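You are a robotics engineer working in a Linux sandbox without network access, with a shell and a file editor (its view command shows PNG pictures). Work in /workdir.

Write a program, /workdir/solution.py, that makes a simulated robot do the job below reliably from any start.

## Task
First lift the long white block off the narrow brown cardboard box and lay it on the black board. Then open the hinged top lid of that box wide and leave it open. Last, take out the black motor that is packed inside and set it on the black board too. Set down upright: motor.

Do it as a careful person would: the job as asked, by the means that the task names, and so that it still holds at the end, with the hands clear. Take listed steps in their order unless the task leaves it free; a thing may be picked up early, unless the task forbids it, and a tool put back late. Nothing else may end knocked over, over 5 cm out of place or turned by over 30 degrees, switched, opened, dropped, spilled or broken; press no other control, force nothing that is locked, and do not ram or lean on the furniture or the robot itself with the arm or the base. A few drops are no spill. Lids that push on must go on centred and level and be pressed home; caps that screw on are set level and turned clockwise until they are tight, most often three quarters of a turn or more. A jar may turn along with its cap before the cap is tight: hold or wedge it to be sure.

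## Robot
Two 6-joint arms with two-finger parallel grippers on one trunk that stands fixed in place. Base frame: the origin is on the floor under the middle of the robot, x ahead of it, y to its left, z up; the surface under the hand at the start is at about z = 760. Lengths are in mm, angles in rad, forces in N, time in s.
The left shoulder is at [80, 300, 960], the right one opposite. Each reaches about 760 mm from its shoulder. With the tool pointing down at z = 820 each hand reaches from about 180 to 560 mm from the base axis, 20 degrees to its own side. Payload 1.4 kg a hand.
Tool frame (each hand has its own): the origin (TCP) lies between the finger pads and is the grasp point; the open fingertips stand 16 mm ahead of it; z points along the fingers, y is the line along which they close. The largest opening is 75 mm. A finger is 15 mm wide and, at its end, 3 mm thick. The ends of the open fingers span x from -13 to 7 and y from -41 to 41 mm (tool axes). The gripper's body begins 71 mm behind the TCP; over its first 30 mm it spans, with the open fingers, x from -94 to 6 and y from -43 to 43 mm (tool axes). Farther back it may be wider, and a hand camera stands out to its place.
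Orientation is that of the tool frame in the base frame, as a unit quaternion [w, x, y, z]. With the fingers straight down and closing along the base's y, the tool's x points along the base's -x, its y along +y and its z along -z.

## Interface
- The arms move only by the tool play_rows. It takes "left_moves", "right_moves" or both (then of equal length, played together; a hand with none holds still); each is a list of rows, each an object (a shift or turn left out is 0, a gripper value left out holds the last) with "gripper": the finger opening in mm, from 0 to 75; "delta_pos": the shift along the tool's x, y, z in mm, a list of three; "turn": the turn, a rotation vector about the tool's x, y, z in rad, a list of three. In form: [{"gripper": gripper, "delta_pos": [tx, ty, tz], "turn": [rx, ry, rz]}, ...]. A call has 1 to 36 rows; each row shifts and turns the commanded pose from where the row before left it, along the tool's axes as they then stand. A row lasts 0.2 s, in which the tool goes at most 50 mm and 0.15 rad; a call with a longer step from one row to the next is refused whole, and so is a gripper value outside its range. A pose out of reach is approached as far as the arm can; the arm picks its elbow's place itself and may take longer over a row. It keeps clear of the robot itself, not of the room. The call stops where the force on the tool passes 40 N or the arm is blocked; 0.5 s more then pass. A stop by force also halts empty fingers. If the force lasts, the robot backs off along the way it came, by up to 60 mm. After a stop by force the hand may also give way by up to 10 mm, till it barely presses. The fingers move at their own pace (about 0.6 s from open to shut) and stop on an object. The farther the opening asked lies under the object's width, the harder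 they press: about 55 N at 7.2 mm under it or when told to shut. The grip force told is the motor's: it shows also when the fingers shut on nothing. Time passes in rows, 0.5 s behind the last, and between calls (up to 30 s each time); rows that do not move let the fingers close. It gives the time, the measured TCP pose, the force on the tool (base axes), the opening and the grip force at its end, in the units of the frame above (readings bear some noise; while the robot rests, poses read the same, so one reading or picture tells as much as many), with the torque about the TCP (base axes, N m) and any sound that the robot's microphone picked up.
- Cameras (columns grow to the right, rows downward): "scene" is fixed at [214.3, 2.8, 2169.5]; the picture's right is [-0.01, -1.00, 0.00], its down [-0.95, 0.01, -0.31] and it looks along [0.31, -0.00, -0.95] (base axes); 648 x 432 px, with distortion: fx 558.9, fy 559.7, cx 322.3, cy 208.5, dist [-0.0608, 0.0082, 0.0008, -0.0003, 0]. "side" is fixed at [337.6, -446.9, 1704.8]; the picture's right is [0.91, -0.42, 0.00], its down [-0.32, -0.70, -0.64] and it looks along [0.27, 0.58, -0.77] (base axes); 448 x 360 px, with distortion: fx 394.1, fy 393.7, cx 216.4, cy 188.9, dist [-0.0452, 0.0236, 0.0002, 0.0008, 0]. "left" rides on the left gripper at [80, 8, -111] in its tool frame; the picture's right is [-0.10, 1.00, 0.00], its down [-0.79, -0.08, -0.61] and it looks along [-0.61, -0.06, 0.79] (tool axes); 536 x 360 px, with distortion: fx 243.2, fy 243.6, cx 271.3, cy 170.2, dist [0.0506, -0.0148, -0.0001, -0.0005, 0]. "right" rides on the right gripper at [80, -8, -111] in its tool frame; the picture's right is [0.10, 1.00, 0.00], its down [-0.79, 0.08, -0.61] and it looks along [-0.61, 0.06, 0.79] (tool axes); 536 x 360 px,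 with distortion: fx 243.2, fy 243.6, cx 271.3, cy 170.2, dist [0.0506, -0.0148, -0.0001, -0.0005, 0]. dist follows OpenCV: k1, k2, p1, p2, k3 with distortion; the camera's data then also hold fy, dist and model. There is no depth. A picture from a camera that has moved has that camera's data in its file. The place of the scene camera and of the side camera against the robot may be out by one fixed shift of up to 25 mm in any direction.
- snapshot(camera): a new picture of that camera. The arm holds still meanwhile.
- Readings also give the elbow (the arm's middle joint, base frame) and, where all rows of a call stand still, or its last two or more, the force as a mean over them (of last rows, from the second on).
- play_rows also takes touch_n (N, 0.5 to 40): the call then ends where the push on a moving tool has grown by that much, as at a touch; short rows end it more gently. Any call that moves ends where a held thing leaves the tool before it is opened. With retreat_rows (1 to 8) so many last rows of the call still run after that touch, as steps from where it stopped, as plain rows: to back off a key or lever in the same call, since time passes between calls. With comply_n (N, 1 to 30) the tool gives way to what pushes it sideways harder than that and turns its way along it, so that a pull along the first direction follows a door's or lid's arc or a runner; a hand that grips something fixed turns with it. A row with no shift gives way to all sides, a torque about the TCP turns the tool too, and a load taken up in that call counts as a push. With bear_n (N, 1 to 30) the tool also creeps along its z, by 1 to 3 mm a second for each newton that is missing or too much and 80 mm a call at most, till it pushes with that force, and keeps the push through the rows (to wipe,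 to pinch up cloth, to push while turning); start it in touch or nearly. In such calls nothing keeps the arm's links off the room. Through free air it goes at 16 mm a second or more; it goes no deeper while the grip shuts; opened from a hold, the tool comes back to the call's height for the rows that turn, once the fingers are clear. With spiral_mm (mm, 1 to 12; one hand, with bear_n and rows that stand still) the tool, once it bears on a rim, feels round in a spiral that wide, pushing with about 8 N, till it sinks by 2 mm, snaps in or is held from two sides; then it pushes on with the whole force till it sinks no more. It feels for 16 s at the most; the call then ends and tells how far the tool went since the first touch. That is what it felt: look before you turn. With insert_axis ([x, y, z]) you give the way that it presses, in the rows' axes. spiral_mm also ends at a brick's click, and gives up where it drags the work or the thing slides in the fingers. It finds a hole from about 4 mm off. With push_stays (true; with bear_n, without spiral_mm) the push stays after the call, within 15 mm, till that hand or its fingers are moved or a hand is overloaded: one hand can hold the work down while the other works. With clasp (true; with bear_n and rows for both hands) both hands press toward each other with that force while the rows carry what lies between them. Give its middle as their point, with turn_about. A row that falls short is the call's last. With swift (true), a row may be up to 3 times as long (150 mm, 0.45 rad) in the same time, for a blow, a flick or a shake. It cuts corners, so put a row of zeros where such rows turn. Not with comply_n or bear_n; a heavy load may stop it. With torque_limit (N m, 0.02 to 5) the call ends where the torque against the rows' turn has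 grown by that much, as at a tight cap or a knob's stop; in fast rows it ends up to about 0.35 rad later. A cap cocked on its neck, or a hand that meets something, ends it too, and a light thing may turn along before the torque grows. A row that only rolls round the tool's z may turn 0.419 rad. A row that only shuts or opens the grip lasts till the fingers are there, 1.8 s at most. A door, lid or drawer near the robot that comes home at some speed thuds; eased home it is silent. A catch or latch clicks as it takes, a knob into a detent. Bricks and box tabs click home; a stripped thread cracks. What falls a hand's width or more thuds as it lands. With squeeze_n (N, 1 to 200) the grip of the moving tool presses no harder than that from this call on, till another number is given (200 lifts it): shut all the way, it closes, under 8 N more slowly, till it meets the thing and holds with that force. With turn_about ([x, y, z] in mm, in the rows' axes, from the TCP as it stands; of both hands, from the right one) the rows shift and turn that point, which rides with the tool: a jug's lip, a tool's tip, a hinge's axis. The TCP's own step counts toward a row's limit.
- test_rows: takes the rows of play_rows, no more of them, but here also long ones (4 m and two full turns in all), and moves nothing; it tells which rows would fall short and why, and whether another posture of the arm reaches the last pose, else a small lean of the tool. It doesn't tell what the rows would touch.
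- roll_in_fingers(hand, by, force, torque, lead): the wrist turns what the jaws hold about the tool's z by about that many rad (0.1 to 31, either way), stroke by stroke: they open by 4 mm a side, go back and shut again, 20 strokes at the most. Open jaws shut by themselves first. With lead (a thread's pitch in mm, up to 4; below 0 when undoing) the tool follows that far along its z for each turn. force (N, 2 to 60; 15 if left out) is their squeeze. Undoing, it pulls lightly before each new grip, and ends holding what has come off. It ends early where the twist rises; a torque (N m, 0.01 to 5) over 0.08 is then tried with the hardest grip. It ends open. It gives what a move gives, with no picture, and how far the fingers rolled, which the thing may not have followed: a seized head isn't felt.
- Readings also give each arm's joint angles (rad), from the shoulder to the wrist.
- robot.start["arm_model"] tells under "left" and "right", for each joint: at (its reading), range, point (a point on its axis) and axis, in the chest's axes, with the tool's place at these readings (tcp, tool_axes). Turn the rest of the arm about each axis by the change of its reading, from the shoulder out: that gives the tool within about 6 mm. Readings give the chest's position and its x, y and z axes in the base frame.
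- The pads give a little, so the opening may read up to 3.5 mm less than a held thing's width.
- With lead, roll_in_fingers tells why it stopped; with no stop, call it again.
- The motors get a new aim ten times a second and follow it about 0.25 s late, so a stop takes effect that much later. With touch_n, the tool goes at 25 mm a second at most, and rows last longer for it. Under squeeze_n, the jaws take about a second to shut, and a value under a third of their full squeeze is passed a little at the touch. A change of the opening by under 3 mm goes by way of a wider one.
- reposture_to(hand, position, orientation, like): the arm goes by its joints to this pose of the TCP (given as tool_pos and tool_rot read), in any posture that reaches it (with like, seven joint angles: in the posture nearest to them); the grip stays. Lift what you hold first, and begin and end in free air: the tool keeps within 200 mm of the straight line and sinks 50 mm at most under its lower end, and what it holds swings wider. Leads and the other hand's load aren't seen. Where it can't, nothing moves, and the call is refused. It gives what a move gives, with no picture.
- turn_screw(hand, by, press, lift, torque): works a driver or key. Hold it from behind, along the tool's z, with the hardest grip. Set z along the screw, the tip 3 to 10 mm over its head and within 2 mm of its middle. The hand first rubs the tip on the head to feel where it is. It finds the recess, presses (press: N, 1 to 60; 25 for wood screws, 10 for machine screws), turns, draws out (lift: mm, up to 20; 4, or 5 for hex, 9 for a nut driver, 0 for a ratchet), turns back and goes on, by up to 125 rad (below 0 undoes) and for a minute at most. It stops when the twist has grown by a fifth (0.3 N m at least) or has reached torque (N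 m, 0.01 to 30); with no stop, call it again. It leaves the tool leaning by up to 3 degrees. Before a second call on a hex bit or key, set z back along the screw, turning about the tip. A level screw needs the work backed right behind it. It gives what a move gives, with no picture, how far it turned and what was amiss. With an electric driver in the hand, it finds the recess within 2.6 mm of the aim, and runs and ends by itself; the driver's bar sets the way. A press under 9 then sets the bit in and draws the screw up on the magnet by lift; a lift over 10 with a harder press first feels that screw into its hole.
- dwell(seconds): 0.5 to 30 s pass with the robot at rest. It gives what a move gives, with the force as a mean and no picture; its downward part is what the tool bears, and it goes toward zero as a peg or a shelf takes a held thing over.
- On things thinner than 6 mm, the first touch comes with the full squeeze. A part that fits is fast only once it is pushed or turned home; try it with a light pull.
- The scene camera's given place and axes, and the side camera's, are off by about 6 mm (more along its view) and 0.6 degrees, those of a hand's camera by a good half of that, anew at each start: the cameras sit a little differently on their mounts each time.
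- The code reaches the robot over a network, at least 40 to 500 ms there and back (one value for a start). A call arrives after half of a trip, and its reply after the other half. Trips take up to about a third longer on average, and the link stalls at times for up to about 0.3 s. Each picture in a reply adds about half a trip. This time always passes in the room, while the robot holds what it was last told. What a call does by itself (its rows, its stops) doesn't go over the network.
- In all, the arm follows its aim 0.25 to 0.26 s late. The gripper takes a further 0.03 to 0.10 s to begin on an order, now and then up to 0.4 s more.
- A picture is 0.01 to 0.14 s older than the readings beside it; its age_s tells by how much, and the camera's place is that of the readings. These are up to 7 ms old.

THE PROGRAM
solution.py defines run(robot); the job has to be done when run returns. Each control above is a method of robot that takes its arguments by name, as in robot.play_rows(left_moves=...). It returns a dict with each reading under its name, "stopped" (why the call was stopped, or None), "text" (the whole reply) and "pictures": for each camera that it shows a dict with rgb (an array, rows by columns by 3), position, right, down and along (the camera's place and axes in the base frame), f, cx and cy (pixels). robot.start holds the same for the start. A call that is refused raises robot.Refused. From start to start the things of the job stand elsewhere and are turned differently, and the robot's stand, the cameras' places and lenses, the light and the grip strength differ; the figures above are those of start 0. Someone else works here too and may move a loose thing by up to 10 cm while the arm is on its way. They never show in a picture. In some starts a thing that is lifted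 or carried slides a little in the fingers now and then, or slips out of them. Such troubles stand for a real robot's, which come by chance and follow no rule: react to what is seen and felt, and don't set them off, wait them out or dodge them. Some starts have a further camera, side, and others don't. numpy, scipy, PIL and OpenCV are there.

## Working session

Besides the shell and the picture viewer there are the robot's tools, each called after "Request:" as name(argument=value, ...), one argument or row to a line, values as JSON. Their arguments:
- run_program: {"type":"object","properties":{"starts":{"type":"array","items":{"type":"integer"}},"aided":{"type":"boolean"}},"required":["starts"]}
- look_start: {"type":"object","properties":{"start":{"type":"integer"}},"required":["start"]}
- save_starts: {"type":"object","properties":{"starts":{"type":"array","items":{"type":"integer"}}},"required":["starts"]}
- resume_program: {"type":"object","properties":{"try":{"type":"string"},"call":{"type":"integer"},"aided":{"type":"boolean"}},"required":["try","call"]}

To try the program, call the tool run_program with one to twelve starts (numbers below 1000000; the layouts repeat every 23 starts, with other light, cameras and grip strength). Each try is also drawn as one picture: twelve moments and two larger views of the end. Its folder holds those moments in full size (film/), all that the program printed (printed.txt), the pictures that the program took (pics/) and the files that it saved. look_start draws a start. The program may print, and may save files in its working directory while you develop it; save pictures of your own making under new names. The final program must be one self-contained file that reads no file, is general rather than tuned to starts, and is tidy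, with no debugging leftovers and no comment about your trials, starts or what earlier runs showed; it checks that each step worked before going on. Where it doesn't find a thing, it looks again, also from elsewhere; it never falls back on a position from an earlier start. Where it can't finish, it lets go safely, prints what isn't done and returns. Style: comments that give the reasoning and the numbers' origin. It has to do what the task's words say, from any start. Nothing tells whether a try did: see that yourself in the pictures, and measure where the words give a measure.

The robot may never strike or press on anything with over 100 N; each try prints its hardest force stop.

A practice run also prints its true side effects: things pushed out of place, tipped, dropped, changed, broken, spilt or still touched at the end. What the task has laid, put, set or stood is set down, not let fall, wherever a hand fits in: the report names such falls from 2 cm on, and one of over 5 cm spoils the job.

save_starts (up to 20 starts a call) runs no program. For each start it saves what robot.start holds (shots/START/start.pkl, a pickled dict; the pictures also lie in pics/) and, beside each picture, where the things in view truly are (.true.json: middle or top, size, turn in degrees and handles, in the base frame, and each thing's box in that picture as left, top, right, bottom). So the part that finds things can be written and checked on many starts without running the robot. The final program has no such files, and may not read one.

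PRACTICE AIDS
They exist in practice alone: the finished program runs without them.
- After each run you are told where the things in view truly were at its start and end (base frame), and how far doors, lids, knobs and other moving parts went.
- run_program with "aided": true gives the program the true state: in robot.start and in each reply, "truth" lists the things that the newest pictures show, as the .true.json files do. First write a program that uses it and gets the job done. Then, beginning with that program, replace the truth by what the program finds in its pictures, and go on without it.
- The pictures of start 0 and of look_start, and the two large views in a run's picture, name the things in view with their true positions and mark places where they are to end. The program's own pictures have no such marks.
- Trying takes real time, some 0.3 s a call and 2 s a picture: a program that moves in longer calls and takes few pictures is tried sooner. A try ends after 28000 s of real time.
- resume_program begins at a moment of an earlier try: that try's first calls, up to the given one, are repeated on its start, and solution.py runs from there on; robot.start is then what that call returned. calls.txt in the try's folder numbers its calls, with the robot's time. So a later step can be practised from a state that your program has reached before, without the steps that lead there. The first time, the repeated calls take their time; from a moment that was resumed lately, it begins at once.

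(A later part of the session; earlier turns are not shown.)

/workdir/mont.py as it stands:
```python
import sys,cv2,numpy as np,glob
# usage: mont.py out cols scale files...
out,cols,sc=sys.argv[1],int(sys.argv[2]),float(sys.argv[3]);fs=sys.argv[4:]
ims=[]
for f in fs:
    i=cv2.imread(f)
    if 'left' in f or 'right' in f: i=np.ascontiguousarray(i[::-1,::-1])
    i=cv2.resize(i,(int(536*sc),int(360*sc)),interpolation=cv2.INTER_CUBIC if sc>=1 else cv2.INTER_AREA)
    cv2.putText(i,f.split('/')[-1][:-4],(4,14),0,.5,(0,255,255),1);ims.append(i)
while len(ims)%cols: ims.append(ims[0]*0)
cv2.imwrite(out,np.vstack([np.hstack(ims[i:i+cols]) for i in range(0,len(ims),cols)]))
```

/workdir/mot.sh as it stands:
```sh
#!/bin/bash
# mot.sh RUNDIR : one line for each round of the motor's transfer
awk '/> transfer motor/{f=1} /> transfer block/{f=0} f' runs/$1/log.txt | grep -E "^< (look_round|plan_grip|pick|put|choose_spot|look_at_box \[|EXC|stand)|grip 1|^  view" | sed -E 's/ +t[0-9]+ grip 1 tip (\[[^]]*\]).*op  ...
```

```bash
cd /workdir; sed -n 1,400p p3_job.py
```

```text
# ---------------------------------------------------------------------------- the job

# A thing in one of the ways it can rest. holds: where the fingertips may go, in its own frame, the
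# best first. ready: the opening on the way there. widths: what the opening may read when it is
# held (the pads give by up to 3.5 mm). skew: how far askew the fingers may close on it. lean: the
# hand's; every degree adds 3 mm to its reach over the board. swings: the headings, against the
# box's, at which the hand may set it down, the best first.
Thing = namedtuple('Thing', 'name outline size holds ready widths squeeze skew lean swings',
                   defaults=[32, (0, -20, 20, -40)])
# The block is soft foam: 12 N dent it by about 3 mm, 30 N would halve its width. Held in the
# middle it hangs level; the other holds serve where that is out of reach or too near the box.
# They lie below its foot, so that the fingers sink until they touch what it lies on.
FLAT_BLOCK = Thing('block', BLOCK_FLAT, BLOCK, [(x, 0, -3) for x in (0, -15, -30, -45)],
                   44, (5, 28), 12, 45)
TIPPED_BLOCK = FLAT_BLOCK._replace(outline=BLOCK_ON_EDGE, size=BLOCK_TIPPED)
# The fingers are too thick to pass between the motor's body and the walls, so they take its 5 mm
# shaft, as low as the boss allows. Opened by more than 14 mm they would rub on the walls.
STANDING_MOTOR = Thing('motor', MOTOR_TOP, (*MOTOR[:2], MOTOR[2] + SHAFT),
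                       [(0, 0, MOTOR[2] + BOSS + 1.5)], 24, (2, 7), 200, 45)
PACKED_MOTOR = STANDING_MOTOR._replace(outline=MOTOR_IN_BOX, ready=14)
LEANING_MOTOR = STANDING_MOTOR._replace(ready=34)
# If it has fallen over, the end of its shaft is pinched so lightly that it swings upright when it
# is lifted.
LYING_MOTOR = Thing('motor', MOTOR_SIDE, MOTOR_TIPPED,
                    [(4 - SHAFT - MOTOR_TIPPED[0] / 2, 0, MOTOR_TIPPED[2] / 2 - 6)],
                    20, (2, 9), 8, 15)
# To turn it for that, its body is taken above the shaft, which may then point any way.
MOTOR_BODY = Thing('motor', MOTOR_SIDE, (MOTOR[2] + 2 * SHAFT,) * 2 + (MOTOR[0],),
                   [(0, 0, MOTOR[0] / 2 + 7)], WIDE, (36, 52), 200, 0)
AT_THE_BOX = {'block': (FLAT_BLOCK, TIPPED_BLOCK), 'motor': (PACKED_MOTOR,)}
ELSEWHERE = {'block': (FLAT_BLOCK, TIPPED_BLOCK), 'motor': (STANDING_MOTOR, LYING_MOTOR)}

# Spreads of a fit (x, y, z, yaw, tilt). From pose to pose the readings' error changes by about
# STEADY; somebody may also have moved the thing by 100 mm.
STEADY = (5, 5, 4, 1.5, 1.2)
MOVED = (115, 115, 4, 40, 1.2)
OVER_ALL = TABLE + BOX[2] + 60  # a height at which the hand may go anywhere
LEAST_ROOM = 10                 # a thing comes to rest up to so far from its spot

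PINCH = 177                     # radius from the hinge at which the lid is pinched
AJAR = 28                       # the pinch holds to about 40 degrees
LID_WIDE = 125                  # its stop is at 150


def hand_at(thing, pose):
    """Tip and axes of the hand when the thing in it is at this pose."""
    return at(pose, thing.holds[0]), attitude(pose[3], thing.lean)


class Job:
    def __init__(self, robot):
        self.robot, self.arm = robot, Arm(robot)
        self.box = self.board = None
        self.lid = 0
        self.taken = np.zeros((0, 3))   # what lies on the board, in the board's frame
        self.held = None                # the thing in the fingers, with its present hold and lean
        self.kept = None                # the spot that is kept free for the motor
        self.placed = {}                # thing and pose, by name, of what has been set down
        self.missed = []                # places where a grip came to nothing

    # ------------------------------------------------------------------------ getting about

    def bearing(self, point):
        x, y, _ = point - self.arm.shoulder
        return np.degrees(np.arctan2(y, x))

    def drawn_in(self, tip, axes):
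        """The nearest point toward the shoulder that the arm reaches; over the box, along that."""
        over_box = self.box is not None and abs(within(self.box, tip)[1]) < BOX[1]
        way = turn('z', self.box[3] if over_box else self.bearing(tip))[:, 0]
        for back in range(0, 360, 12):
            if self.arm.reaches(tip - back * way, axes):
                return tip - back * way
        raise Unfinished('a place is out of reach')

    def travel(self, tip, axes, opening=None):
        """Take the empty hand there over the top of everything on the table."""
        arm, stops = self.arm, []
        if arm.tip[2] < OVER_ALL - 15:
            stops.append((np.r_[arm.tip[:2], OVER_ALL], arm.axes, 30, None))
        if tip[2] < OVER_ALL - 15 and np.linalg.norm((tip - arm.tip)[:2]) > 40:
            stops.append((np.r_[tip[:2], OVER_ALL], axes, 40, opening))
        for place, frame, *rest in stops + [(tip, axes, 40, opening)]:
            if not arm.move(self.drawn_in(place, frame), frame, *rest):
                raise Unfinished('the arm was stopped on its way')

    def withdraw(self):
        """Set down whatever is still held, right where it is, and take the hand away."""
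        if self.held and self.holds():
            self.arm.creep(self.box[2])
        self.let_go(max(self.arm.opening + 10, 14))
        self.travel(self.arm.shoulder + [300, 0, 30], attitude(0, 10), WIDE)

    # ------------------------------------------------------------------------ box and board

    def fixed_views(self):
        for camera in ('scene', 'side'):
            if camera in self.robot.start['pictures']:
                picture = self.robot.snapshot(camera=camera)['pictures'][camera]
                yield View(picture, np.array(picture['position']), camera_axes(picture))

    def find_box_and_board(self):
        """Both from one fixed camera, so that they share its error of up to 25 mm."""
        for _ in range(3):
            for view in self.fixed_views():
                # The spreads cover what the left arm can reach.
                box = locate(view, SHUT_BOX, [540, 200, TABLE, 0], (200, 250, 0.1, 90, 0.01), True)
                board = locate(view, BOARD_TOP, [500, 0, TABLE, 0], (200, 300, 0.1, 90, 0.01), True)
                # Half of each may be missed: the box's shaded sides are lost against the table,
                # and the camera's error changes the board's size by some pixels.
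                if min(box.share(), board.share()) > 0.4:
                    self.box, self.board, self.taken = box.pose, board.pose, self.taken[:0]
                    view.hide(at(self.box, corners(BOX)))
                    self.note_taken(view)
                    return
            # The arm may be in the way: swing it outward.
            self.travel(self.arm.shoulder + turn('z', 35) @ (self.arm.tip - self.arm.shoulder),
                        turn('z', 35) @ self.arm.axes)
        raise Unfinished('the box and the board were not found')

    def calibrate(self):
        """Find the hand camera's mount, with the fingers held up against wall and ceiling."""
        arm = self.arm
        for heading, lean in ((30, 88), (55, 85), (0, 88), (15, 100)):
            # In front of the shoulder, high enough for the camera, which now hangs below the hand.
            tip = arm.shoulder + turn('z', heading) @ [430, 0, 160]
            self.travel(tip, attitude(heading, lean), 0)
            if arm.find_mount():
                return
        raise Unfinished('the hand camera does not see its own fingers')

    def face_box(self, back=0):
        """From here the hand camera sees the whole box below the open fingers."""
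        tip = at(self.box, [-115 - back, 0, 235 + back / 2])
        self.travel(tip, attitude(self.box[3], 16), WIDE)

    def align_with_box(self):
        """Tie the fixed camera's findings to the arm's readings, and measure the hand's twist."""
        arm = self.arm
        for back in (0, 50):
            self.face_box(back)
            # The fixed camera is out by up to 25 mm and the hand by up to 6 degrees.
            fit = locate(arm.view(), SHUT_BOX, self.box, (50, 50, 12, 10, 7), True)
            if fit.share() > CERTAIN:
                break
        else:
            return False
        if fit.found[SHUT_BOX.slit].mean() < 0.5:
            return False
        # The box stands level and the fixed camera has its yaw to a degree, so whatever else the
        # fit shows is the hand's doing.
        arm.straighten(-np.r_[fit.tilt, 0])
        error = self.box[3] - fit.pose[3]
        arm.straighten(error * UP)
        shift = np.r_[arm.tcp + turn('z', error) @ (fit.pose[:3] - arm.tcp) - self.box[:3], 0]
        self.box, self.board = self.box + shift, self.board + shift
        return True

    def survey(self):
        # The idle right hand starts beside the board, where the left one needs room.
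        step = np.array([-10, -35, 20]) @ tool_axes(self.robot.start['right_tool_rot'])
        self.robot.play_rows(right_moves=[{'delta_pos': step.tolist()}] * 6)
        self.find_box_and_board()
        self.calibrate()
        for _ in range(3):
            if self.align_with_box():
                # The motor is held higher up than the block, so less of the board is in its reach.
                self.kept = self.choose_spot(STANDING_MOTOR)
                return
            self.travel(self.arm.shoulder + [330, 60, 60], attitude(10, 10))
            self.find_box_and_board()
        raise Unfinished("the hand camera did not find the box, with the lid's free end near")

    def below_lid(self, view):
        """A lid that is ajar covers the rims, and the more of them the lower it stands."""
        if 0 < self.lid < 90:
            near = np.interp(self.lid, (7, AJAR), (-85, -15))
            view.hide(at(self.box, cuboid((near, BOX[0] / 2), (-45, 45), [BOX[2]])))
        return view

    def see_box(self, view, anywhere=False):
        """Bring the box's pose and the hand's twist up to date. False if it isn't there."""
        outline = OPEN_BOX if self.lid else SHUT_BOX
        self.below_lid(view)
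        fit = (track(view, outline, self.box, STEADY, MOVED) if anywhere
               else locate(view, outline, self.box, STEADY))
        # From beside the box a shaded side wall shows, and the fit may take its top for its foot.
        # That gives a rough place but a false tilt.
        ahead = abs(within(fit.pose, view.place)[1]) < BOX[1] / 2
        # A large change of the twist is believed only if nearly all of the outline agrees.
        if fit.share() < (0.93 if ahead and np.abs(fit.tilt).max() > 4 else SURE):
            return False
        self.box = fit.pose
        if ahead:
            view.straighten(-np.r_[fit.tilt, 0])
            self.arm.straighten(-np.r_[fit.tilt, 0])
        if self.lid > 90:
            view.hide(at(self.box, corners((0, *BOX[1:])) - [BOX[0] / 2 - CARD, 0, 0]))
        return True

    def view_of_box(self):
        """Stand before the box, wherever it is by now, and return the view."""
        for back in (0, 0, 60, 0, 120, 0, 0):
            self.face_box(back)
            view, before = self.arm.view(), self.box
            if self.see_box(view, True) and not back and np.linalg.norm(self.box - before) < 15:
                return view
        raise Unfinished('the box was lost from sight')

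    def note_taken(self, view):
        """All that may lie on the board is light; the board itself stays under 110."""
        points = grid(np.subtract(BOARD, 24), 5) + BOARD[2] * UP
        pixels = view.pixel(at(self.board, points))
        light = view.shows(pixels) & (sample(view.rgb[..., 1], pixels) > 135)
        self.taken = np.vstack([self.taken, points[light]])

    def see_board(self, view):
        """Follow the board if it has been moved; the view must already leave out what is held."""
        view.hide(at(self.box, corners(BOX)))
        pose = np.r_[self.board[:2], self.box[2], self.board[3]]
        fit = track(view, BOARD_TOP, pose, (8, 8, 4, 2, 2), (115, 115, 6, 40, 3))
        if fit.share() < SURE:
            return False
        self.board = fit.pose
        self.note_taken(view)
        return True

    def on_board(self, points):
        return outside(self.board, BOARD, points).max() < 0

    def in_box(self, point):
        return outside(self.box, BOX, point) < 0 and point[2] < self.box[2] + BOX[2] - 15

    def board_side(self):
        return np.sign(within(self.box, self.board[:3])[1])

    # ------------------------------------------------------------------------ finding things

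    def match(self, things, view, feet, reach, best=CERTAIN):
        """The best match near these feet, as (thing, pose), or None. reach: x, y, z and yaw."""
        found = None
        for foot, thing in product(feet, things):
            fit = locate(view, thing.outline, np.r_[foot, self.box[3]], (*reach, 0.3), True)
            # A look-alike would be found again and again, so each miss counts against its place.
            misses = sum(np.linalg.norm(fit.pose[:3] - place) < 25 for place in self.missed)
            share = fit.share(26) - 0.04 * misses
            if share > best:
                # An outline's two ends are alike; its x is taken to point away from the robot.
                bearing = self.bearing(fit.pose[:3])
                fit.pose[3] = bearing + wrap(fit.pose[3] - bearing, 180)
                # Only a lying motor's x points away from its shaft instead.
                if thing is LYING_MOTOR and shaft_end(view, fit.pose) > 0:
                    fit.pose[3] += 180
                # Upright, the tilt reads under 3 degrees; with one edge on the block it is 20.
                if thing is STANDING_MOTOR and motor_tilt(view, fit.pose) > 8:
                    thing = LEANING_MOTOR
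                best, found = share, (thing, fit.pose)
        return found

    def look_at_box(self, name):
        view = self.view_of_box()
        level = BOX[2] + CARD if name == 'block' else BOX_FLOOR
        found = self.match(AT_THE_BOX[name], view, [at(self.box, level * UP)], (110, 60, 3, 90))
        blue = sample(view.rgb[..., 2], view.pixel(at(self.box, grid(BOX, 20) + level * UP)))
        if found is None and name == 'block' and np.median(blue) > 0.8 * view.rgb.max():
            # Glare leaves only the block's dark end. That proves less, so more of it is asked for,
            # and it is sought only as a block can lie on so narrow a lid.
            feet = at(self.box, cuboid((-45, 0, 45), [0], [level]))
            found = self.match([FLAT_BLOCK._replace(outline=BLOCK_END)], view, feet,
                               (30, 30, 1, 35), 0.85)
        if found is None and name == 'motor':
            # From farther forward the front wall hides less of the inside.
            self.travel(at(self.box, [-10, 0, 160]), attitude(self.box[3], 16), WIDE)
            view = self.arm.view()
            self.see_box(view)
            feet = [at(self.box, [-40, 0, level])]
            found = self.match(AT_THE_BOX[name], view, feet, (50, 25, 3, 90))
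        # What lies on the table beside the box may pass for something smaller at the lid's level.
        return found if found and outside(self.box, BOX, found[1][:3]) < 0 else None

    def may_lie_at(self, point):
        """Labels and note pads look much alike, but lie beyond the hand's reach and any fall."""
        return (np.hypot(*(point - self.arm.shoulder)[:2]) < 650
                and (self.on_board(point) or outside(self.box, BOX, point) < 180))

    def look_toward(self, place, distance):
        """Point the open fingers at a place on the table; the camera sees it clear of them."""
        for lean in (14, 23, 32):
            # A smaller turn of the wrist keeps the readings' error nearer to what was measured.
            axes = attitude(self.bearing(place) / 2, lean)
            tip = np.r_[place[:2], self.box[2]] - distance * axes[:, 2]
            if self.arm.reaches(tip, axes):
                break
        self.travel(tip, axes, WIDE)
        return self.arm.view()

    def look_round(self, name, near=()):
        """Look over these places, then over the board and the table all round the box."""
        side = self.board_side()
        tour = at(self.box, [(-40, 130 * side, 0), (-40, 290 * side, 0), (-200, 0, 0),
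                             (-40, -130 * side, 0)])
        for distance, place in [*product((180, 260), near), *product((180, 260), tour)]:
            view = self.look_toward(place, distance)
            self.see_board(view)
            for other, (thing, pose) in self.placed.items():
                if other != name:
                    view.hide(at(pose, corners(thing.size)))
            length, width, height = BLOCK if name == 'block' else MOTOR
            patches = light_patches(view, self.box[2] + BOARD[2] + height, length * width)
            seeds = [*near, *filter(self.may_lie_at, patches)]
            feet = [np.r_[seed[:2], self.box[2] + BOARD[2] * self.on_board(seed)] for seed in seeds]
            found = self.match(ELSEWHERE[name], view, feet, (40, 40, 3, 90))
            if found:
                return found
        return None

    def follow(self, thing, pose):
        """Look at the thing again from where the hand is now. None if it is no longer there."""
        view, local = self.arm.view(), within(self.box, pose[:3])
        # In the box the front wall may hide the motor; then it is where the box says.
        boxed = self.in_box(pose[:3]) and self.see_box(view)
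        pose = np.r_[at(self.box, local), pose[3]]
        # Turning the hand changes the readings' error by up to 20 mm.
        fit = track(view, thing.outline, pose, (6, 6, 3, 4, 0.3), (20, 20, 4, 10, 0.3))
        if fit.share() > SURE and np.linalg.norm((fit.pose - pose)[:3]) < 25:
            return fit.pose
        # What is out of the picture, or rests aslant and so fits only by half, has not gone.
        return pose if boxed or fit.seen.sum() < 15 or fit.share() > 0.35 else None

    # ------------------------------------------------------------------------ picking up

    def clearance(self, tip, axes, parts):
        """How far the hand's parts keep from the walls. Each stays wholly on one side of them.

        Beside the board, its edge counts too. A finger slides off a wall's thin rim, but not off
        the board, so that is taken to be 5 mm larger.
        """
        inside, off_board, gaps = self.in_box(tip), not self.on_board(tip), []
        for part in parts:
            points = tip + part @ axes.T
            height, out = points[:, 2] - self.box[2], outside(self.box, BOX, points)
            sides = (out, -out - CARD) if inside else (out,)
            gaps.append(max(np.maximum(apart, height - BOX[2]).min() for apart in sides))
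            if off_board and not inside:
                out = outside(self.board, BOARD, points)
                gaps.append(np.maximum(out, height - BOARD[2]).min() - 5)
        return min(gaps)

    def ways_to_take(self, thing, pose):
        """As which thing, and at which heading, the hand may take it; the best way first."""
        if thing is not LYING_MOTOR:
            return [(thing, pose[3] if thing.name == 'block' else self.box[3])]
        # The pinch needs the shaft to point at the hand. Until it does, the motor is laid down
        # turned as far as the wrist goes with ease, which is 45 degrees either way.
        easy = self.bearing(pose[:3]) / 2
        wanted = wrap(easy - pose[3], 360)
        ways = [(thing, pose[3])] if abs(wanted) < 35 else []
        firsts = easy + wrap(pose[3] - easy + np.array([0, 90]), 180)
        for first in sorted(firsts, key=lambda first: abs(first - easy + 15 * np.sign(wanted))):
            last = np.clip(first + wanted, easy - 45, easy + 45)
            swings = np.linspace(last, (first + last) / 2, 3) - self.box[3]
            ways.append((MOTOR_BODY._replace(swings=swings), first))
        return ways

    def plan_grip(self, thing, pose, along):
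        """The least awkward grip in reach and clear of the box: (hold, axes, opening), or None.

        Far places are reached only with the fingers leaning forward; beyond 44 degrees the camera
        would come within 40 mm of the fingertips' level. Fingers that close askew turn the light
        block into line. A roll to the side lets the hand work next to a wall.
        """
        on_lid_top = pose[2] > self.box[2] + BOX[2] - 15
        grips = []
        for skew in range(-thing.skew, thing.skew + 1, 15):
            opening = thing.ready / np.cos(np.radians(skew))
            parts = hand_points(opening)
            # The fingers lean, so the middle of their pads is over a point 4 mm ahead of the tips.
            holds = np.array(thing.holds) + turn('z', along + skew - pose[3]) @ [-4, 0, 0]
            for lean, roll in product(range(8, 45, 3), (0, -6, 6, -12, 12, -20, 20, -30, 30)):
                axes = attitude(along + skew, lean, roll)
                for rank, hold in enumerate(holds):
                    gap = 99 if on_lid_top else self.clearance(at(pose, hold), axes, parts)
                    cost = 5 * rank + abs(skew) / 2 + abs(lean - thing.lean) / 3 + abs(roll)
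                    if gap > -3:
                        grips.append((cost + 3 * max(10 - gap, 0), hold, axes, opening))
        # Away from the box the thing's place is less sure, so 15 mm of reach to spare are welcome.
        spare = 0 if on_lid_top else 15 * turn('z', self.bearing(pose[:3]))[:, 0]
        lifts = [(0, 30 * UP + spare), (30, 30 * UP)]
        if self.in_box(pose[:3]):
            # Out of the box the motor must rise 135 mm, and up there the arm reaches less far. So
            # the lift may drift back, at a cost, but not to within 35 mm of the front wall.
            most = max(within(self.box, pose[:3])[0] + BOX[0] / 2 - 35, 0)
            lifts = [(drift / 6, [-drift, 0, BOX[2] + 22]) for drift in np.linspace(0, most, 4)]
        plans = [(cost + extra, lift, *grip) for cost, *grip in grips for extra, lift in lifts]
        for _, lift, hold, axes, opening in sorted(plans, key=lambda plan: plan[0]):
            if all(self.arm.reaches(at(pose, hold) + shift, axes) for shift in (lift, 0)):
                return hold, axes, opening
        return None

    def close_in(self, thing, pose, hold, axes, opening):
```

```bash
cd /workdir; sed -n 400,770p p3_job.py
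```

```text
    def close_in(self, thing, pose, hold, axes, opening):
        """Bring the tips to the hold, looking again after every move.

        Returns the thing's pose, or None if it is gone or the arm was stopped.
        """
        arm = self.arm
        over = (thing.size[2] - hold[2] + 8) * UP       # the tips then are 8 mm over its top
        first = at(pose, hold) + over
        first[2] = max(first[2], self.box[2] + BOX[2]) + 35
        self.travel(first, axes, opening)
        for _ in range(7):
            pose = self.follow(thing, pose)
            if pose is None:
                return None
            miss = arm.tip - over - at(pose, hold)
            if np.hypot(*miss[:2]) < 2.5 and abs(miss[2]) < 6:
                break
            # From high up a thing on the table is below the picture, so a long way is halved.
            if not arm.move(at(pose, hold) + over + (miss[2] > 90) * miss[2] / 2 * UP, axes, 12):
                return None
        # The last stretch goes straight down.
        if not arm.move(at(pose, hold) + 9 * UP, axes, 8):
            return None
        arm.creep(pose[2] + hold[2])
        return pose

    def pick(self, thing, pose, hold, axes, opening):
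        arm, pose = self.arm, self.close_in(thing, pose, hold, axes, opening)
        if pose is None:
            return False
        arm.grip(0, thing.squeeze)
        # Between flat pads the thing falls into line with them, whatever the skew and the roll.
        hold = -np.hypot(*hold[:2]), 0, max(arm.tip[2] - pose[2], 0)
        self.held = thing._replace(holds=[hold], lean=arm.lean)
        if thing is LYING_MOTOR and self.holds():
            self.stand_up()
        return self.holds()

    def draw_out(self, block, pose):
        """Free a block that lies too close to a wall or the board's edge for a finger to pass.

        The shut fingers press on its top and slide it toward the robot, midway between the two.
        False if they can't get at it.
        """
        arm = self.arm
        block = block._replace(holds=[(x, 0, block.size[2] - 6) for x in (-15, -40)], ready=0)
        grip = self.plan_grip(block, pose, pose[3])
        if grip and self.close_in(block, pose, *grip) is not None:
            tip, axes, parts = arm.tip - 7 * UP, grip[1], hand_points(0)    # about 5 N
            for back in (0, 25, 25, 25):
                places = at(np.r_[tip, self.box[3]], cuboid([-back], range(-20, 21, 2), [0]))
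                free = np.minimum(outside(self.box, BOX, places), 50)
                if not self.on_board(pose[:3]):
                    free = np.minimum(free, outside(self.board, BOARD, places))
                rubs = np.array([max(4 - self.clearance(place, axes, parts), 0) for place in places])
                tip = places[np.argmax(free - 10 * rubs - np.linalg.norm(places - tip, axis=1) / 10)]
                if not arm.move(tip, axes, 6):
                    break
        return grip is not None

    def stand_up(self):
        """Lift the lying motor until it hangs from the end of its shaft, then hold it fast."""
        arm, top = self.arm, self.arm.tip + 70 * UP
        for _ in range(2):
            arm.move(self.drawn_in(top, arm.axes), pace=6)
        self.held = STANDING_MOTOR._replace(holds=[(-4, 0, MOTOR[2] + SHAFT - 8)], lean=arm.lean)
        arm.grip(0)

    def holds(self):
        return self.held.widths[0] < self.arm.opening < self.held.widths[1]

    # ------------------------------------------------------------------------ setting down

    def held_pose(self):
        heading = self.arm.heading
        return np.r_[self.arm.tip - turn('z', heading) @ self.held.holds[0], heading]

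    def room(self, thing, places, heading):
        """How much room a thing and the hand that holds it have at these places on the board."""
        # 60 mm take in the fingers, which open beside the block, and the motor's corners.
        size = np.maximum(thing.size, 60)
        cover = places[:, None] + grid(size, 12) @ turn('z', heading).T
        room = -outside(self.board, BOARD, cover).max(1)
        # What lies there from the start is flat and may be covered if need be; block and motor
        # must stay clear of each other.
        taken = cKDTree(at(self.board, self.taken)[:, :2])
        apart = taken.query(cover[..., :2], distance_upper_bound=60)[0].min(1)
        room = np.minimum(room, apart + LEAST_ROOM + 1)
        others = {'motor': (STANDING_MOTOR, self.kept), **self.placed}
        for name, (other, pose) in others.items():
            if name != thing.name:
                room = np.minimum(room, outside(pose, other.size, cover).min(1))
        # Hand and camera keep to the board's side of the box, so they can come straight down.
        tip, axes = hand_at(thing, np.r_[0, 0, 0, heading])
        away = self.board_side() * turn('z', self.box[3])[:, 1]
        nearest = ((tip + np.vstack(hand_points(thing.ready)) @ axes.T) @ away).min()
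        return np.minimum(room, (places - self.box[:3]) @ away + nearest - BOX[1] / 2)

    def choose_spot(self, thing):
        """A pose on the board with room all round, and near the box, to keep the carry short."""
        places = at(self.board, grid(BOARD, 12) + BOARD[2] * UP)
        spots = []
        for swing in thing.swings:
            room = self.room(thing, places, self.box[3] + swing)
            score = np.minimum(room, 30) - 0.05 * np.linalg.norm(places - self.box[:3], axis=1)
            score -= 0.05 * abs(swing - thing.swings[0])
            spots += [(s, np.r_[place, self.box[3] + swing])
                      for s, place in zip(score[room > LEAST_ROOM], places[room > LEAST_ROOM])]
        farthest = np.inf
        for _, spot in sorted(spots, key=lambda entry: -entry[0]):
            tip, axes = hand_at(thing, spot)
            distance = np.hypot(*(tip - self.arm.shoulder)[:2])
            if distance < farthest:
                if self.arm.reaches(tip + 45 * UP, axes):
                    return spot
                farthest = distance - 5
        raise Unfinished(f'there is no room for the {thing.name} on the board')

    def carry(self, tip, axes, pace=20):
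        """Go there with what is held, or as near as the arm reaches. False if it slipped out."""
        if self.arm.move(self.drawn_in(tip, axes), axes, pace):
            return self.holds()
        self.arm.grip(0, self.held.squeeze)
        if self.holds():
            raise Unfinished(f'the arm was stopped while it carried the {self.held.name}')
        return False

    def lift_clear(self, spot):
        """Lift the thing; from anywhere but beside the box, go on over its rim to the board."""
        tip, axes = self.arm.tip, self.arm.axes
        local = within(self.box, tip)
        beside = local[1] * self.board_side() > BOX[1] / 2
        high = self.box[2] + 25 + (BOARD[2] if beside else BOX[2])
        if self.in_box(tip):
            tip = at(self.box, local * [1, 0, 1])
        # The arm sags by some 25 mm under the motor; the next move makes up for that.
        for _ in range(3):
            if self.held_pose()[2] < high - 8:
                if not self.carry(np.r_[tip[:2], high + self.held.holds[0][2]], axes, 12):
                    return False
        if beside:
            return True
        across = [within(self.box, self.held_pose()[:3])[0], within(self.box, spot[:3])[1], 0]
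        return self.carry(*hand_at(self.held, np.r_[at(self.box, across)[:2], high, spot[3]]), 45)

    def put(self):
        """Carry what is held to the board and set it down. False if it slipped out."""
        thing = self.held
        spot = self.choose_spot(thing)
        if not self.lift_clear(spot):
            return False
        for _ in range(6):
            view = self.arm.view()
            view.hide(at(self.held_pose(), corners(thing.size)), 14)
            self.see_board(view)
            if self.room(thing, spot[None, :3], spot[3])[0] < LEAST_ROOM / 2:
                spot = self.choose_spot(thing)
            miss = self.held_pose()[:3] - spot[:3]
            if np.hypot(*miss[:2]) < 8 and miss[2] < 45:
                break
            if not self.carry(*hand_at(thing, spot + [0, 0, 30, 0])):
                return False
        if not (self.carry(*hand_at(thing, spot + [0, 0, 12, 0]), 8) and self.touch_down(spot[2])):
            return False
        pose = self.held_pose()
        self.placed[thing.name] = thing, np.r_[pose[:2], spot[2], pose[3]]
        self.let_go(max(thing.ready, 30))
        return True

    def touch_down(self, level):
        """Lower until the hand no longer follows. False if the thing slipped out.

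        The joints' friction hides a light touch from the force reading. But the arm is soft, about
        0.7 N/mm, so 3 mm steps press gently, and two of them without effect mean that it stands.
        Well above the expected level, where a sticking joint is the likelier cause, it takes four.
        """
        arm = self.arm
        heights = [arm.tip[2]]
        while self.holds():
            arm.move(arm.tip - 3 * UP)
            heights.append(arm.tip[2])
            steps = 2 if self.held_pose()[2] < level + 7 else 4
            if len(heights) > steps and heights[-1 - steps] - heights[-1] < 0.7 * steps:
                return self.holds()
        return False

    def let_go(self, opening):
        arm = self.arm
        arm.grip(min(opening, WIDE))
        self.held = None
        if arm.tip[2] < OVER_ALL - 35:
            arm.move(self.drawn_in(arm.tip + 35 * UP, arm.axes), pace=12)

    def rests_on_board(self, thing, pose):
        """Whether a thing that was seen is wholly on the board, the motor upright."""
        return ((thing.name == 'block' or thing is STANDING_MOTOR)
                and self.on_board(at(pose, corners(thing.size))))

    def transfer(self, name):
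        """Whatever slips out of the fingers is looked for, taken up again and properly set down."""
        for _ in range(12):
            found = name in self.placed and self.look_round(name, [self.placed.pop(name)[1][:3]])
            if found and self.rests_on_board(*found):
                break
            found = found or self.look_at_box(name) or self.look_round(name)
            if not found:
                raise Unfinished(f'the {name} was not found')
            for thing, heading in self.ways_to_take(*found):
                grip = self.plan_grip(thing, found[1], heading)
                if grip:
                    break
            if grip:
                if not self.pick(thing, found[1], *grip):
                    self.missed.append(found[1][:3])
                elif self.put():
                    continue
                self.let_go(max(self.arm.opening, thing.ready))
            elif self.rests_on_board(*found):
                print(f'The {name} came to rest on the board, where the hand cannot take it again.')
                break
            elif name == 'motor' or not self.draw_out(*found):
                raise Unfinished(f'the {name} lies where the hand cannot take it')
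        else:
            raise Unfinished(f'the {name} could not be set on the board')
        self.placed[name] = found

    # ------------------------------------------------------------------------ the lid

    def gape(self, view):
        """How far the lid is open, up to AJAR: the dark mouth ends at the flap's lower edge.

        Under 5 degrees the flap is still behind the front wall and the lid counts as shut.
        """
        for angle in range(7, AJAR):
            points = [on_lid(angle, LID_LENGTH, side, FLAP) for side in (-24, -12, 0, 12, 24)]
            if sample(view.rgb[..., 1], view.pixel(at(self.box, points))).min() > 115:
                return angle if angle > 7 else 0
        return AJAR

    def lid_angle(self):
        """A lid that leans back is told by its two sides, whose spacing depends on the angle."""
        view = self.view_of_box()
        image, shares = card(view.rgb)[1], {}
        for angle in range(100, 155, 5):
            sides = Outline(card, [Edge(on_lid(angle, 40, s * BOX[1] / 2),
                                        on_lid(angle, LID_LENGTH, s * BOX[1] / 2), (0, s, 0), 30)
                                   for s in (1, -1)])
            pixels, normals, _ = project(view, sides, np.r_[self.box, 0, 0])
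            gaps, contrast = find_edges(image, pixels, normals, sides.slit, 4)
            seen = view.shows(pixels).reshape(2, -1).all(0)
            clear = (contrast > 9).reshape(2, -1).all(0)
            agree = np.exp(-gaps.reshape(2, -1).sum(0) ** 2 / 2) * clear
            shares[angle] = agree[seen].sum() / max(seen.sum(), 8)
        best = max(shares, key=shares.get)
        gape = self.gape(view)
        return best if shares[best] > 0.4 and gape > 12 else gape

    def pinch_lid(self, depth):
        """Take the lid by its two side edges, with the tips depth mm under its top."""
        arm = self.arm
        top = on_lid(self.lid, PINCH) + CARD / 2 * UP
        arm.move(at(self.box, top + 26 * UP), attitude(self.box[3], 22))
        self.see_box(arm.view())
        for _ in range(3):
            # The open fingers pass the box by only 2 mm a side, so they are centred above it.
            for _ in range(6):
                arm.move(at(self.box, top + 6 * UP), attitude(self.box[3], 22), 6)
                if not self.see_box(arm.view()):
                    return False
                miss = within(self.box, arm.tip) - top
                if abs(miss[0]) < 5 and abs(miss[1]) < 1.2 and miss[2] > 1:
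                    break
            arm.creep(self.box[2] + top[2] - depth)
            self.see_box(arm.view())
            if -2 < within(self.box, arm.tip)[2] - top[2] + depth < 1:
                break
        # So light a grip carries the lid, but slides over the walls rather than lift the box.
        arm.grip(0, 2.5)
        return abs(arm.opening - BOX[1]) < 5

    def raise_lid(self, depth):
        """The lid has no lip, so it is pinched and swung up until fingers fit under it.

        Returns by how much the next pinch should go deeper, should this one have failed.
        """
        arm, deeper = self.arm, 1
        # Where the flap lies in shade, gape reads the lid's top instead, up to 7 degrees too high.
        # So once the lid is ajar the tips go well under it, though not down to the walls.
        dip = min(2.5 * self.lid, 25)
        if self.pinch_lid(depth + dip):
            axes, first = attitude(self.box[3], 22), self.lid
            for angle in (first + 12, max(first + 15, AJAR)):
                arm.move(at(self.box, on_lid(angle, PINCH) - dip * UP), axes, 8)
                if arm.opening < BOX[1] - 5:
                    break
                if not self.gape(arm.view()):
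                    # The fingers have the walls too and are lifting the box: put it back.
                    arm.move(at(self.box, on_lid(first, PINCH) - dip * UP), axes, 5)
                    deeper = -0.7
                    break
        arm.grip(WIDE)
        arm.move(arm.tip + turn('z', self.box[3]) @ [-45, 0, 30], pace=15)
        return deeper

    def push_lid(self):
        """Swing the lid over from below with the shut fingers, held nearly level.

        The hand is rolled a quarter turn. That puts the fingers' slim side under the lid's flap
        and takes the camera, which would hang below them, away from the rim.
        """
        arm, box, mouth = self.arm, self.box, np.array([-BOX[0] / 2, 0, BOX[2]])
        # So near the shoulder and so low, the wrist doesn't bend up much further.
        axes = attitude(box[3], 65) @ turn('z', -90)
        arm.grip(0)
        for height in (90, 45):
            arm.move(at(box, mouth + [-45, 0, height]), axes)
        # Turning the hand so far changes the readings' error by up to 20 mm and 5 degrees. What
        # counts is where the mouth now seems to be. From the side the board hides the box's foot.
        fit = locate(self.below_lid(arm.view()), OPEN_BOX, box, (35, 35, 35, 8, 7), True)
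        if fit.share() > 0.5:
            box = box + np.r_[at(fit.pose, mouth) - at(box, mouth), 0]
        arm.move(at(box, mouth + [-25, 0, 28]), axes, 15)
        # The tips keep 45 mm from the lid's end, or more where that is needed to stay in reach.
        # They end 10 degrees short of its stop, where a push would shift the box instead.
        for angle in (12, 30, 45, 60, 75, 90, 105, 120, 130, 140):
            radius = np.interp(angle, (90, 140), (LID_LENGTH - 45, 125))
            axes = attitude(box[3], np.interp(angle, (12, 75), (65, 80))) @ turn('z', -90)
            while radius > 95 and not arm.reaches(at(box, on_lid(angle, radius)), axes):
                radius -= 5
            if not arm.move(self.drawn_in(at(box, on_lid(angle, radius)), axes), axes, 15):
                break
        # The first of these moves also takes off whatever strain the push has left in the arm.
        arm.move(arm.tip + turn('z', box[3]) @ [-50, 0, 40])
        arm.move(at(box, [-60, 0, BOX[2] + 140]), attitude(box[3], 45), 40, WIDE)

    def open_lid(self):
        depth = CARD + 0.3
        for _ in range(8):
            self.lid = self.lid_angle()
            if self.lid >= LID_WIDE:
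                return
            if self.lid < AJAR - 5:
                depth = np.clip(depth + self.raise_lid(depth), 1, 4.5)
            else:
                self.push_lid()
            self.lid = AJAR     # until it is seen: the box's fit for this holds at any angle
        raise Unfinished('the lid could not be opened wide')


def run(robot):
    job = Job(robot)
    steps = [('the block on the board', lambda: job.transfer('block')),
             ('the lid wide open', job.open_lid),
             ('the motor upright on the board', lambda: job.transfer('motor'))]
    done = set()
    try:
        job.survey()
        # Each step first looks whether it is done. Coming round again to the first two shows
        # whether they still hold at the end.
        for name, step in steps + steps[:2]:
            done.discard(name)
            step()
            done.add(name)
    except (Unfinished, robot.Refused) as reason:
        print(f'Not done: {", ".join(name for name, _ in steps if name not in done)} ({reason}).')
    try:
        job.withdraw()
    except (Unfinished, robot.Refused) as reason:
        print(f'The hand could not be taken away ({reason}).')
```

```bash
cd /workdir; ls runs | tail -12; ./mot.sh 042_start1047; echo; ./mot.sh 042_start1002; ls runs/042_start1047 | tr '\n' ' '
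```

```text
041_start1088
041_start1095
041_start90
042_start1002
042_start1003
042_start1004
042_start1005
042_start1047
042_start1059
042_start1076
042_start90
sol_v1.py
v19
B [587 169 761 -88] (42, 42, 67) 14 P head 1 lean 35 roll 0 14 v20 v21 v22 g4 pick True S [568 37 777 0] g0 put False g14 v23
B [570 164 761 -6] (42, 42, 67) 14 P head 0 lean 29 roll 0 14 v24 v25 g4 pick True S [418 -90 777 0] v26 v27 g29 put False g29 v28 v29 v30
R [432 -81 775 16] (47, 42, 42) 20 P head 16 lean 41 roll 0 75 v31 v32 v33 v34 g41 pick True S [581 21 774 -3] v35 v36 v37 g74 put True v38
R [601 16 773 -2] (47, 42, 42) 20 P head -3 lean 35 roll 0 20 v39 v40 v41 v42 v43 g0 pick False g20 v44 v45 v46
R [607 18 772 -1] (47, 42, 42) 20 P head -1 lean 38 roll 0 20 v47 v48 v49 g0 pick False g20 v50 v51 v52
R [615 19 773 -2] (47, 42, 42) 20 P head -3 lean 38 roll 0 20 v53 v54 v55 v56 g4 g0 stand_up None pick False g20 v57 v58 v59
R [614 21 773 -3] (47, 42, 42) 20 P head -4 lean 38 roll 0 20 v60 v61 v62 v63 g4 g0 stand_up None pick False g19 v64 v65 v66
R [616 20 774 -3] (47, 42, 42) 20 P head -3 lean 38 roll 0 20 v67 v68 v69 v70 v71 v72 g0 pick False g19 v73 v74 v75
R [615 21 773 -2] (47, 42, 42) 20 P head -3 lean 38 roll 0 20 v76 v77 v78 v79 v80 v81 v82 g0 pick False g20 v83 v84 v85
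R [616 20 773 -2 ] (47, 42, 42) 20 P head -2 lean 38 roll 0 20 v86 v87 v88 v89 g4 g0 stand_up None pick False g20 v90 v91 v92 v93 v94
R [647 16 773 -10] (47, 42, 42) 20 P head -10 lean 44 roll 0 20 v95 v96 v97 v98 v99 g0 pick False g20 v100 v101 v102 v103 v104 v105 v106 v107 v108
R [567 84 776 -95] (42, 42, 67) 24 P head 1 lean 32 roll 0 24 v109 v110 v111 g0 pick False g23 EXC transfer Unfinished('the motor could not be set on the board') g34

v25
B [583 214 763 -89] (42, 42, 67) 14 P head -0 lean 29 roll 0 14 v26 v27 g4 pick True S [551 54 778 -0] v28 v29 g30 put False g30 v30 v31 v32
R [728 67 776 -8] (42, 42, 67) 34 plan_grip None EXC transfer Unfinished('the motor lies where the hand cannot take it') g74
calls.txt film film.png log.txt ov001.jpg ov002_left.jpg ov003_left.jpg ov004_left.jpg ov005_left.jpg ov006_left.jpg ov007_left.jpg ov008_left.jpg ov009_left.jpg ov010_left.jpg ov011_left.jpg ov012_left.jpg ov013_left.jpg ov016_left.jpg ov017_left.jpg ov018_left.jpg ov019_left.jpg ov020_left.jpg ov021_left.jpg ov022_left.jpg ov023_left.jpg ov024_left.jpg ov025_left.jpg ov026_left.jpg ov027_left.jpg ov028_left.jpg ov029_left.jpg ov030_left.jpg ov031_left.jpg ov032_left.jpg ov033_left.jpg ov034_left.jpg ov035_left.jpg ov036_left.jpg ov037_left.jpg ov038_left.jpg ov039_left.jpg ov040_left.jpg ov041_left.jpg ov042_left.jpg ov043_left.jpg ov044_left.jpg ov045_left.jpg ov046_left.jpg ov047_left.jpg ov048_left.jpg ov049_left.jpg ov050_left.jpg ov051_left.jpg ov052_left.jpg ov053_left.jpg ov054_left.jpg ov055_left.jpg ov056_left.jpg ov057_left.jpg ov058_left.jpg ov059_left.jpg ov060_left.jpg ov061_left.jpg ov062_left.jpg ov063_left.jpg ov064_left.jpg ov065_left.jpg ov066_left.jpg ov067_left.jpg ov068_left.jpg ov069_left.jpg ov070_left.jpg ov071_left.jpg ov072_left.jpg ov073_left.jpg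 ov074_left.jpg ov075_left.jpg ov076_left.jpg ov077_left.jpg ov078_left.jpg ov079_left.jpg ov080_left.jpg ov081_left.jpg ov082_left.jpg ov083_left.jpg ov084_left.jpg ov085_left.jpg ov086_left.jpg ov087_left.jpg ov088_left.jpg ov089_left.jpg ov090_left.jpg ov091_left.jpg ov092_left.jpg ov093_left.jpg ov094_left.jpg ov095_left.jpg ov096_left.jpg ov097_left.jpg ov098_left.jpg ov099_left.jpg ov100_left.jpg ov101_left.jpg ov102_left.jpg ov103_left.jpg ov104_left.jpg ov105_left.jpg ov106_left.jpg ov107_left.jpg ov108_left.jpg ov109_left.jpg ov110_left.jpg ov111_left.jpg pics printed.txt solution.py view003.pkl view004.pkl view005.pkl view006.pkl view007.pkl view008.pkl view009.pkl view010.pkl view011.pkl view012.pkl view013.pkl view014.pkl view015.pkl view016.pkl view017.pkl view018.pkl view019.pkl view020.pkl view021.pkl view022.pkl view023.pkl view024.pkl view025.pkl view026.pkl view027.pkl view028.pkl view029.pkl view030.pkl view031.pkl view032.pkl view033.pkl view034.pkl view035.pkl view036.pkl view037.pkl view038.pkl view039.pkl view040.pkl view041.pkl view042.pkl view043.pkl view044.pkl view045.pkl view046.pkl view047.pkl view048.pkl view049.pkl view050.pkl view051.pkl view052.pkl view053.pkl view054.pkl view055.pkl view056.pkl view057.pkl view058.pkl view059.pkl view060.pkl view061.pkl view062.pkl view063.pkl view064.pkl view065.pkl view066.pkl view067.pkl view068.pkl view069.pkl view070.pkl view071.pkl view072.pkl view073.pkl view074.pkl view075.pkl view076.pkl view077.pkl view078.pkl view079.pkl view080.pkl view081.pkl view082.pkl view083.pkl view084.pkl view085.pkl view086.pkl view087.pkl view088.pkl view089.pkl view090.pkl view091.pkl view092.pkl view093.pkl view094.pkl view095.pkl view096.pkl view097.pkl view098.pkl view099.pkl view100.pkl view101.pkl view102.pkl view103.pkl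 view104.pkl view105.pkl view106.pkl view107.pkl view108.pkl view109.pkl view110.pkl view111.pkl 
```

```bash
cd /workdir; R=runs/042_start1047; python3 mont.py v/a.png 3 0.9 $R/ov039_left.jpg $R/ov041_left.jpg $R/ov043_left.jpg $R/ov056_left.jpg $R/ov057_left.jpg runs/042_start1002/ov032_left.jpg; awk '/view 39/{f=1} /view 44/{f=0} f' $R/log.txt | cut -c1-170 | head -50
```

```text
  view 39 
     fit ['MOTOR_SIDE']  [604.6  17.9 774.   -2.7] [ 0.  -0.1] 1.00 40
   t264 mv 7 tip [560.2  20.9 823.5] aim [561.1  19.9 824. ] lean 35 bend 38 F [-6  3  1] op 19.8  
  view 40 
     fit ['MOTOR_SIDE']  [599.8  18.1 773.5  -2.7] [-0.  -0.1] 0.90 18
   t265 mv 1 tip [556.6  22.5 816.9] aim [556.3  20.1 823.5] lean 35 bend 40 F [ 3 -2  0] op 19.8  
  view 41 
     fit ['MOTOR_SIDE']  [598.8  18.1 774.5  -2.3] [-0.  -0.1] 0.80 16
     fit ['MOTOR_SIDE'] W [597.6  18.1 775.   -1.9] [-0. -0.] 0.80 16
   t267 mv 1 tip [553.4  23.  812.7] aim [555.3  19.9 824.5] lean 34 bend 42 F [ 6 -3 -1] op 19.8  
  view 42 
     fit ['MOTOR_SIDE']  [597.7  18.2 774.9  -2.2] [-0. -0.] 0.80 16
     fit ['MOTOR_SIDE'] W [596.6  18.2 775.3  -2. ] [-0. -0.] 0.80 16
   t268 mv 2 tip [554.7  21.1 823.3] aim [554.2  19.8 824.9] lean 35 bend 42 F [ 0  1 -2] op 19.8  
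  view 43 
     fit ['MOTOR_SIDE']  [596.4  18.2 775.2  -2.3] [-0. -0.] 0.90 18
   t270 mv 4 tip [555.1  18.  813.3] aim [552.9  20.  799.2] lean 36 bend 45 F [ 1 -1  1] op 19.8  
   t271 mv 1 tip [555.3  16.2 812.6] aim [555.1  18.  810.3] lean 36 bend 45 F [-10   8   0] op 19.8  
   t272 mv 1 tip [556.1  15.7 812.8] aim [555.3  16.2 809.6] lean 36 bend 45 F [ 3 -2  2] op 19.8  
   t272 mv 1 tip [556.6  15.7 810.2] aim [556.1  15.7 809.8] lean 36 bend 45 F [-1  0  2] op 19.8  
   t273 mv 1 tip [555.9  16.1 806.5] aim [556.6  15.7 807.2] lean 36 bend 46 F [0 0 1] op 19.8  
   t274 mv 1 tip [555.2  16.1 802.2] aim [555.9  16.1 803.5] lean 36 bend 45 F [-1  0  2] op 19.8  
   t275 mv 1 tip [557.1  15.6 801.4] aim [555.2  16.1 799.2] lean 36 bend 46 F [-1  2  2] op 19.8  
   t276 mv 1 tip [556.2  15.6 797.8] aim [557.1  15.6 798.4] lean 36 bend 46 F [0 0 1] op 19.8  
   t276 mv 1 tip [556.5  16.  794.5] aim [556.2  15.6 794.8] lean 36 bend 46 F [-1  1  2] op 19.8  
   t277 mv 1 tip [556.8  15.  793.2] aim [556.5  16.  791.5] lean 36 bend 47 F [0 0 1] op 19.8  
   t278 mv 1 tip [556.8  15.5 790.3] aim [556.8  15.  791.1] lean 36 bend 47 F [0 1 1] op 19.8  
   t279 mv 1 tip [556.7  15.7 790.2] aim [556.8  15.5 792.3] lean 36 bend 47 F [1 0 1] op 19.8  
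   t281 grip 1 tip [555.9  16.1 788.5] aim None lean 36 bend 47 F [-1  1  2] op 0.0  
< pick False
   t282 grip 1 tip [555.8  16.1 788.5] aim None lean 36 bend 47 F [0 0 1] op 20.0  
   t283 mv 3 tip [552.1  19.2 806. ] aim [555.8  16.1 823.5] lean 35 bend 44 F [ 1 -1 -2] op 20.0  
> look_at_box motor
   t285 mv 5 tip [532.6  33.1 932.4] aim [531.2  31.1 933. ] lean 35 bend 31 F [-2  2 -4] op 20.0  
   t286 mv 4 tip [461.4 162.2 993.9] aim [460.7 165.3 992. ] lean 16 bend 32 F [-3  0 -3] op 74.8  
```

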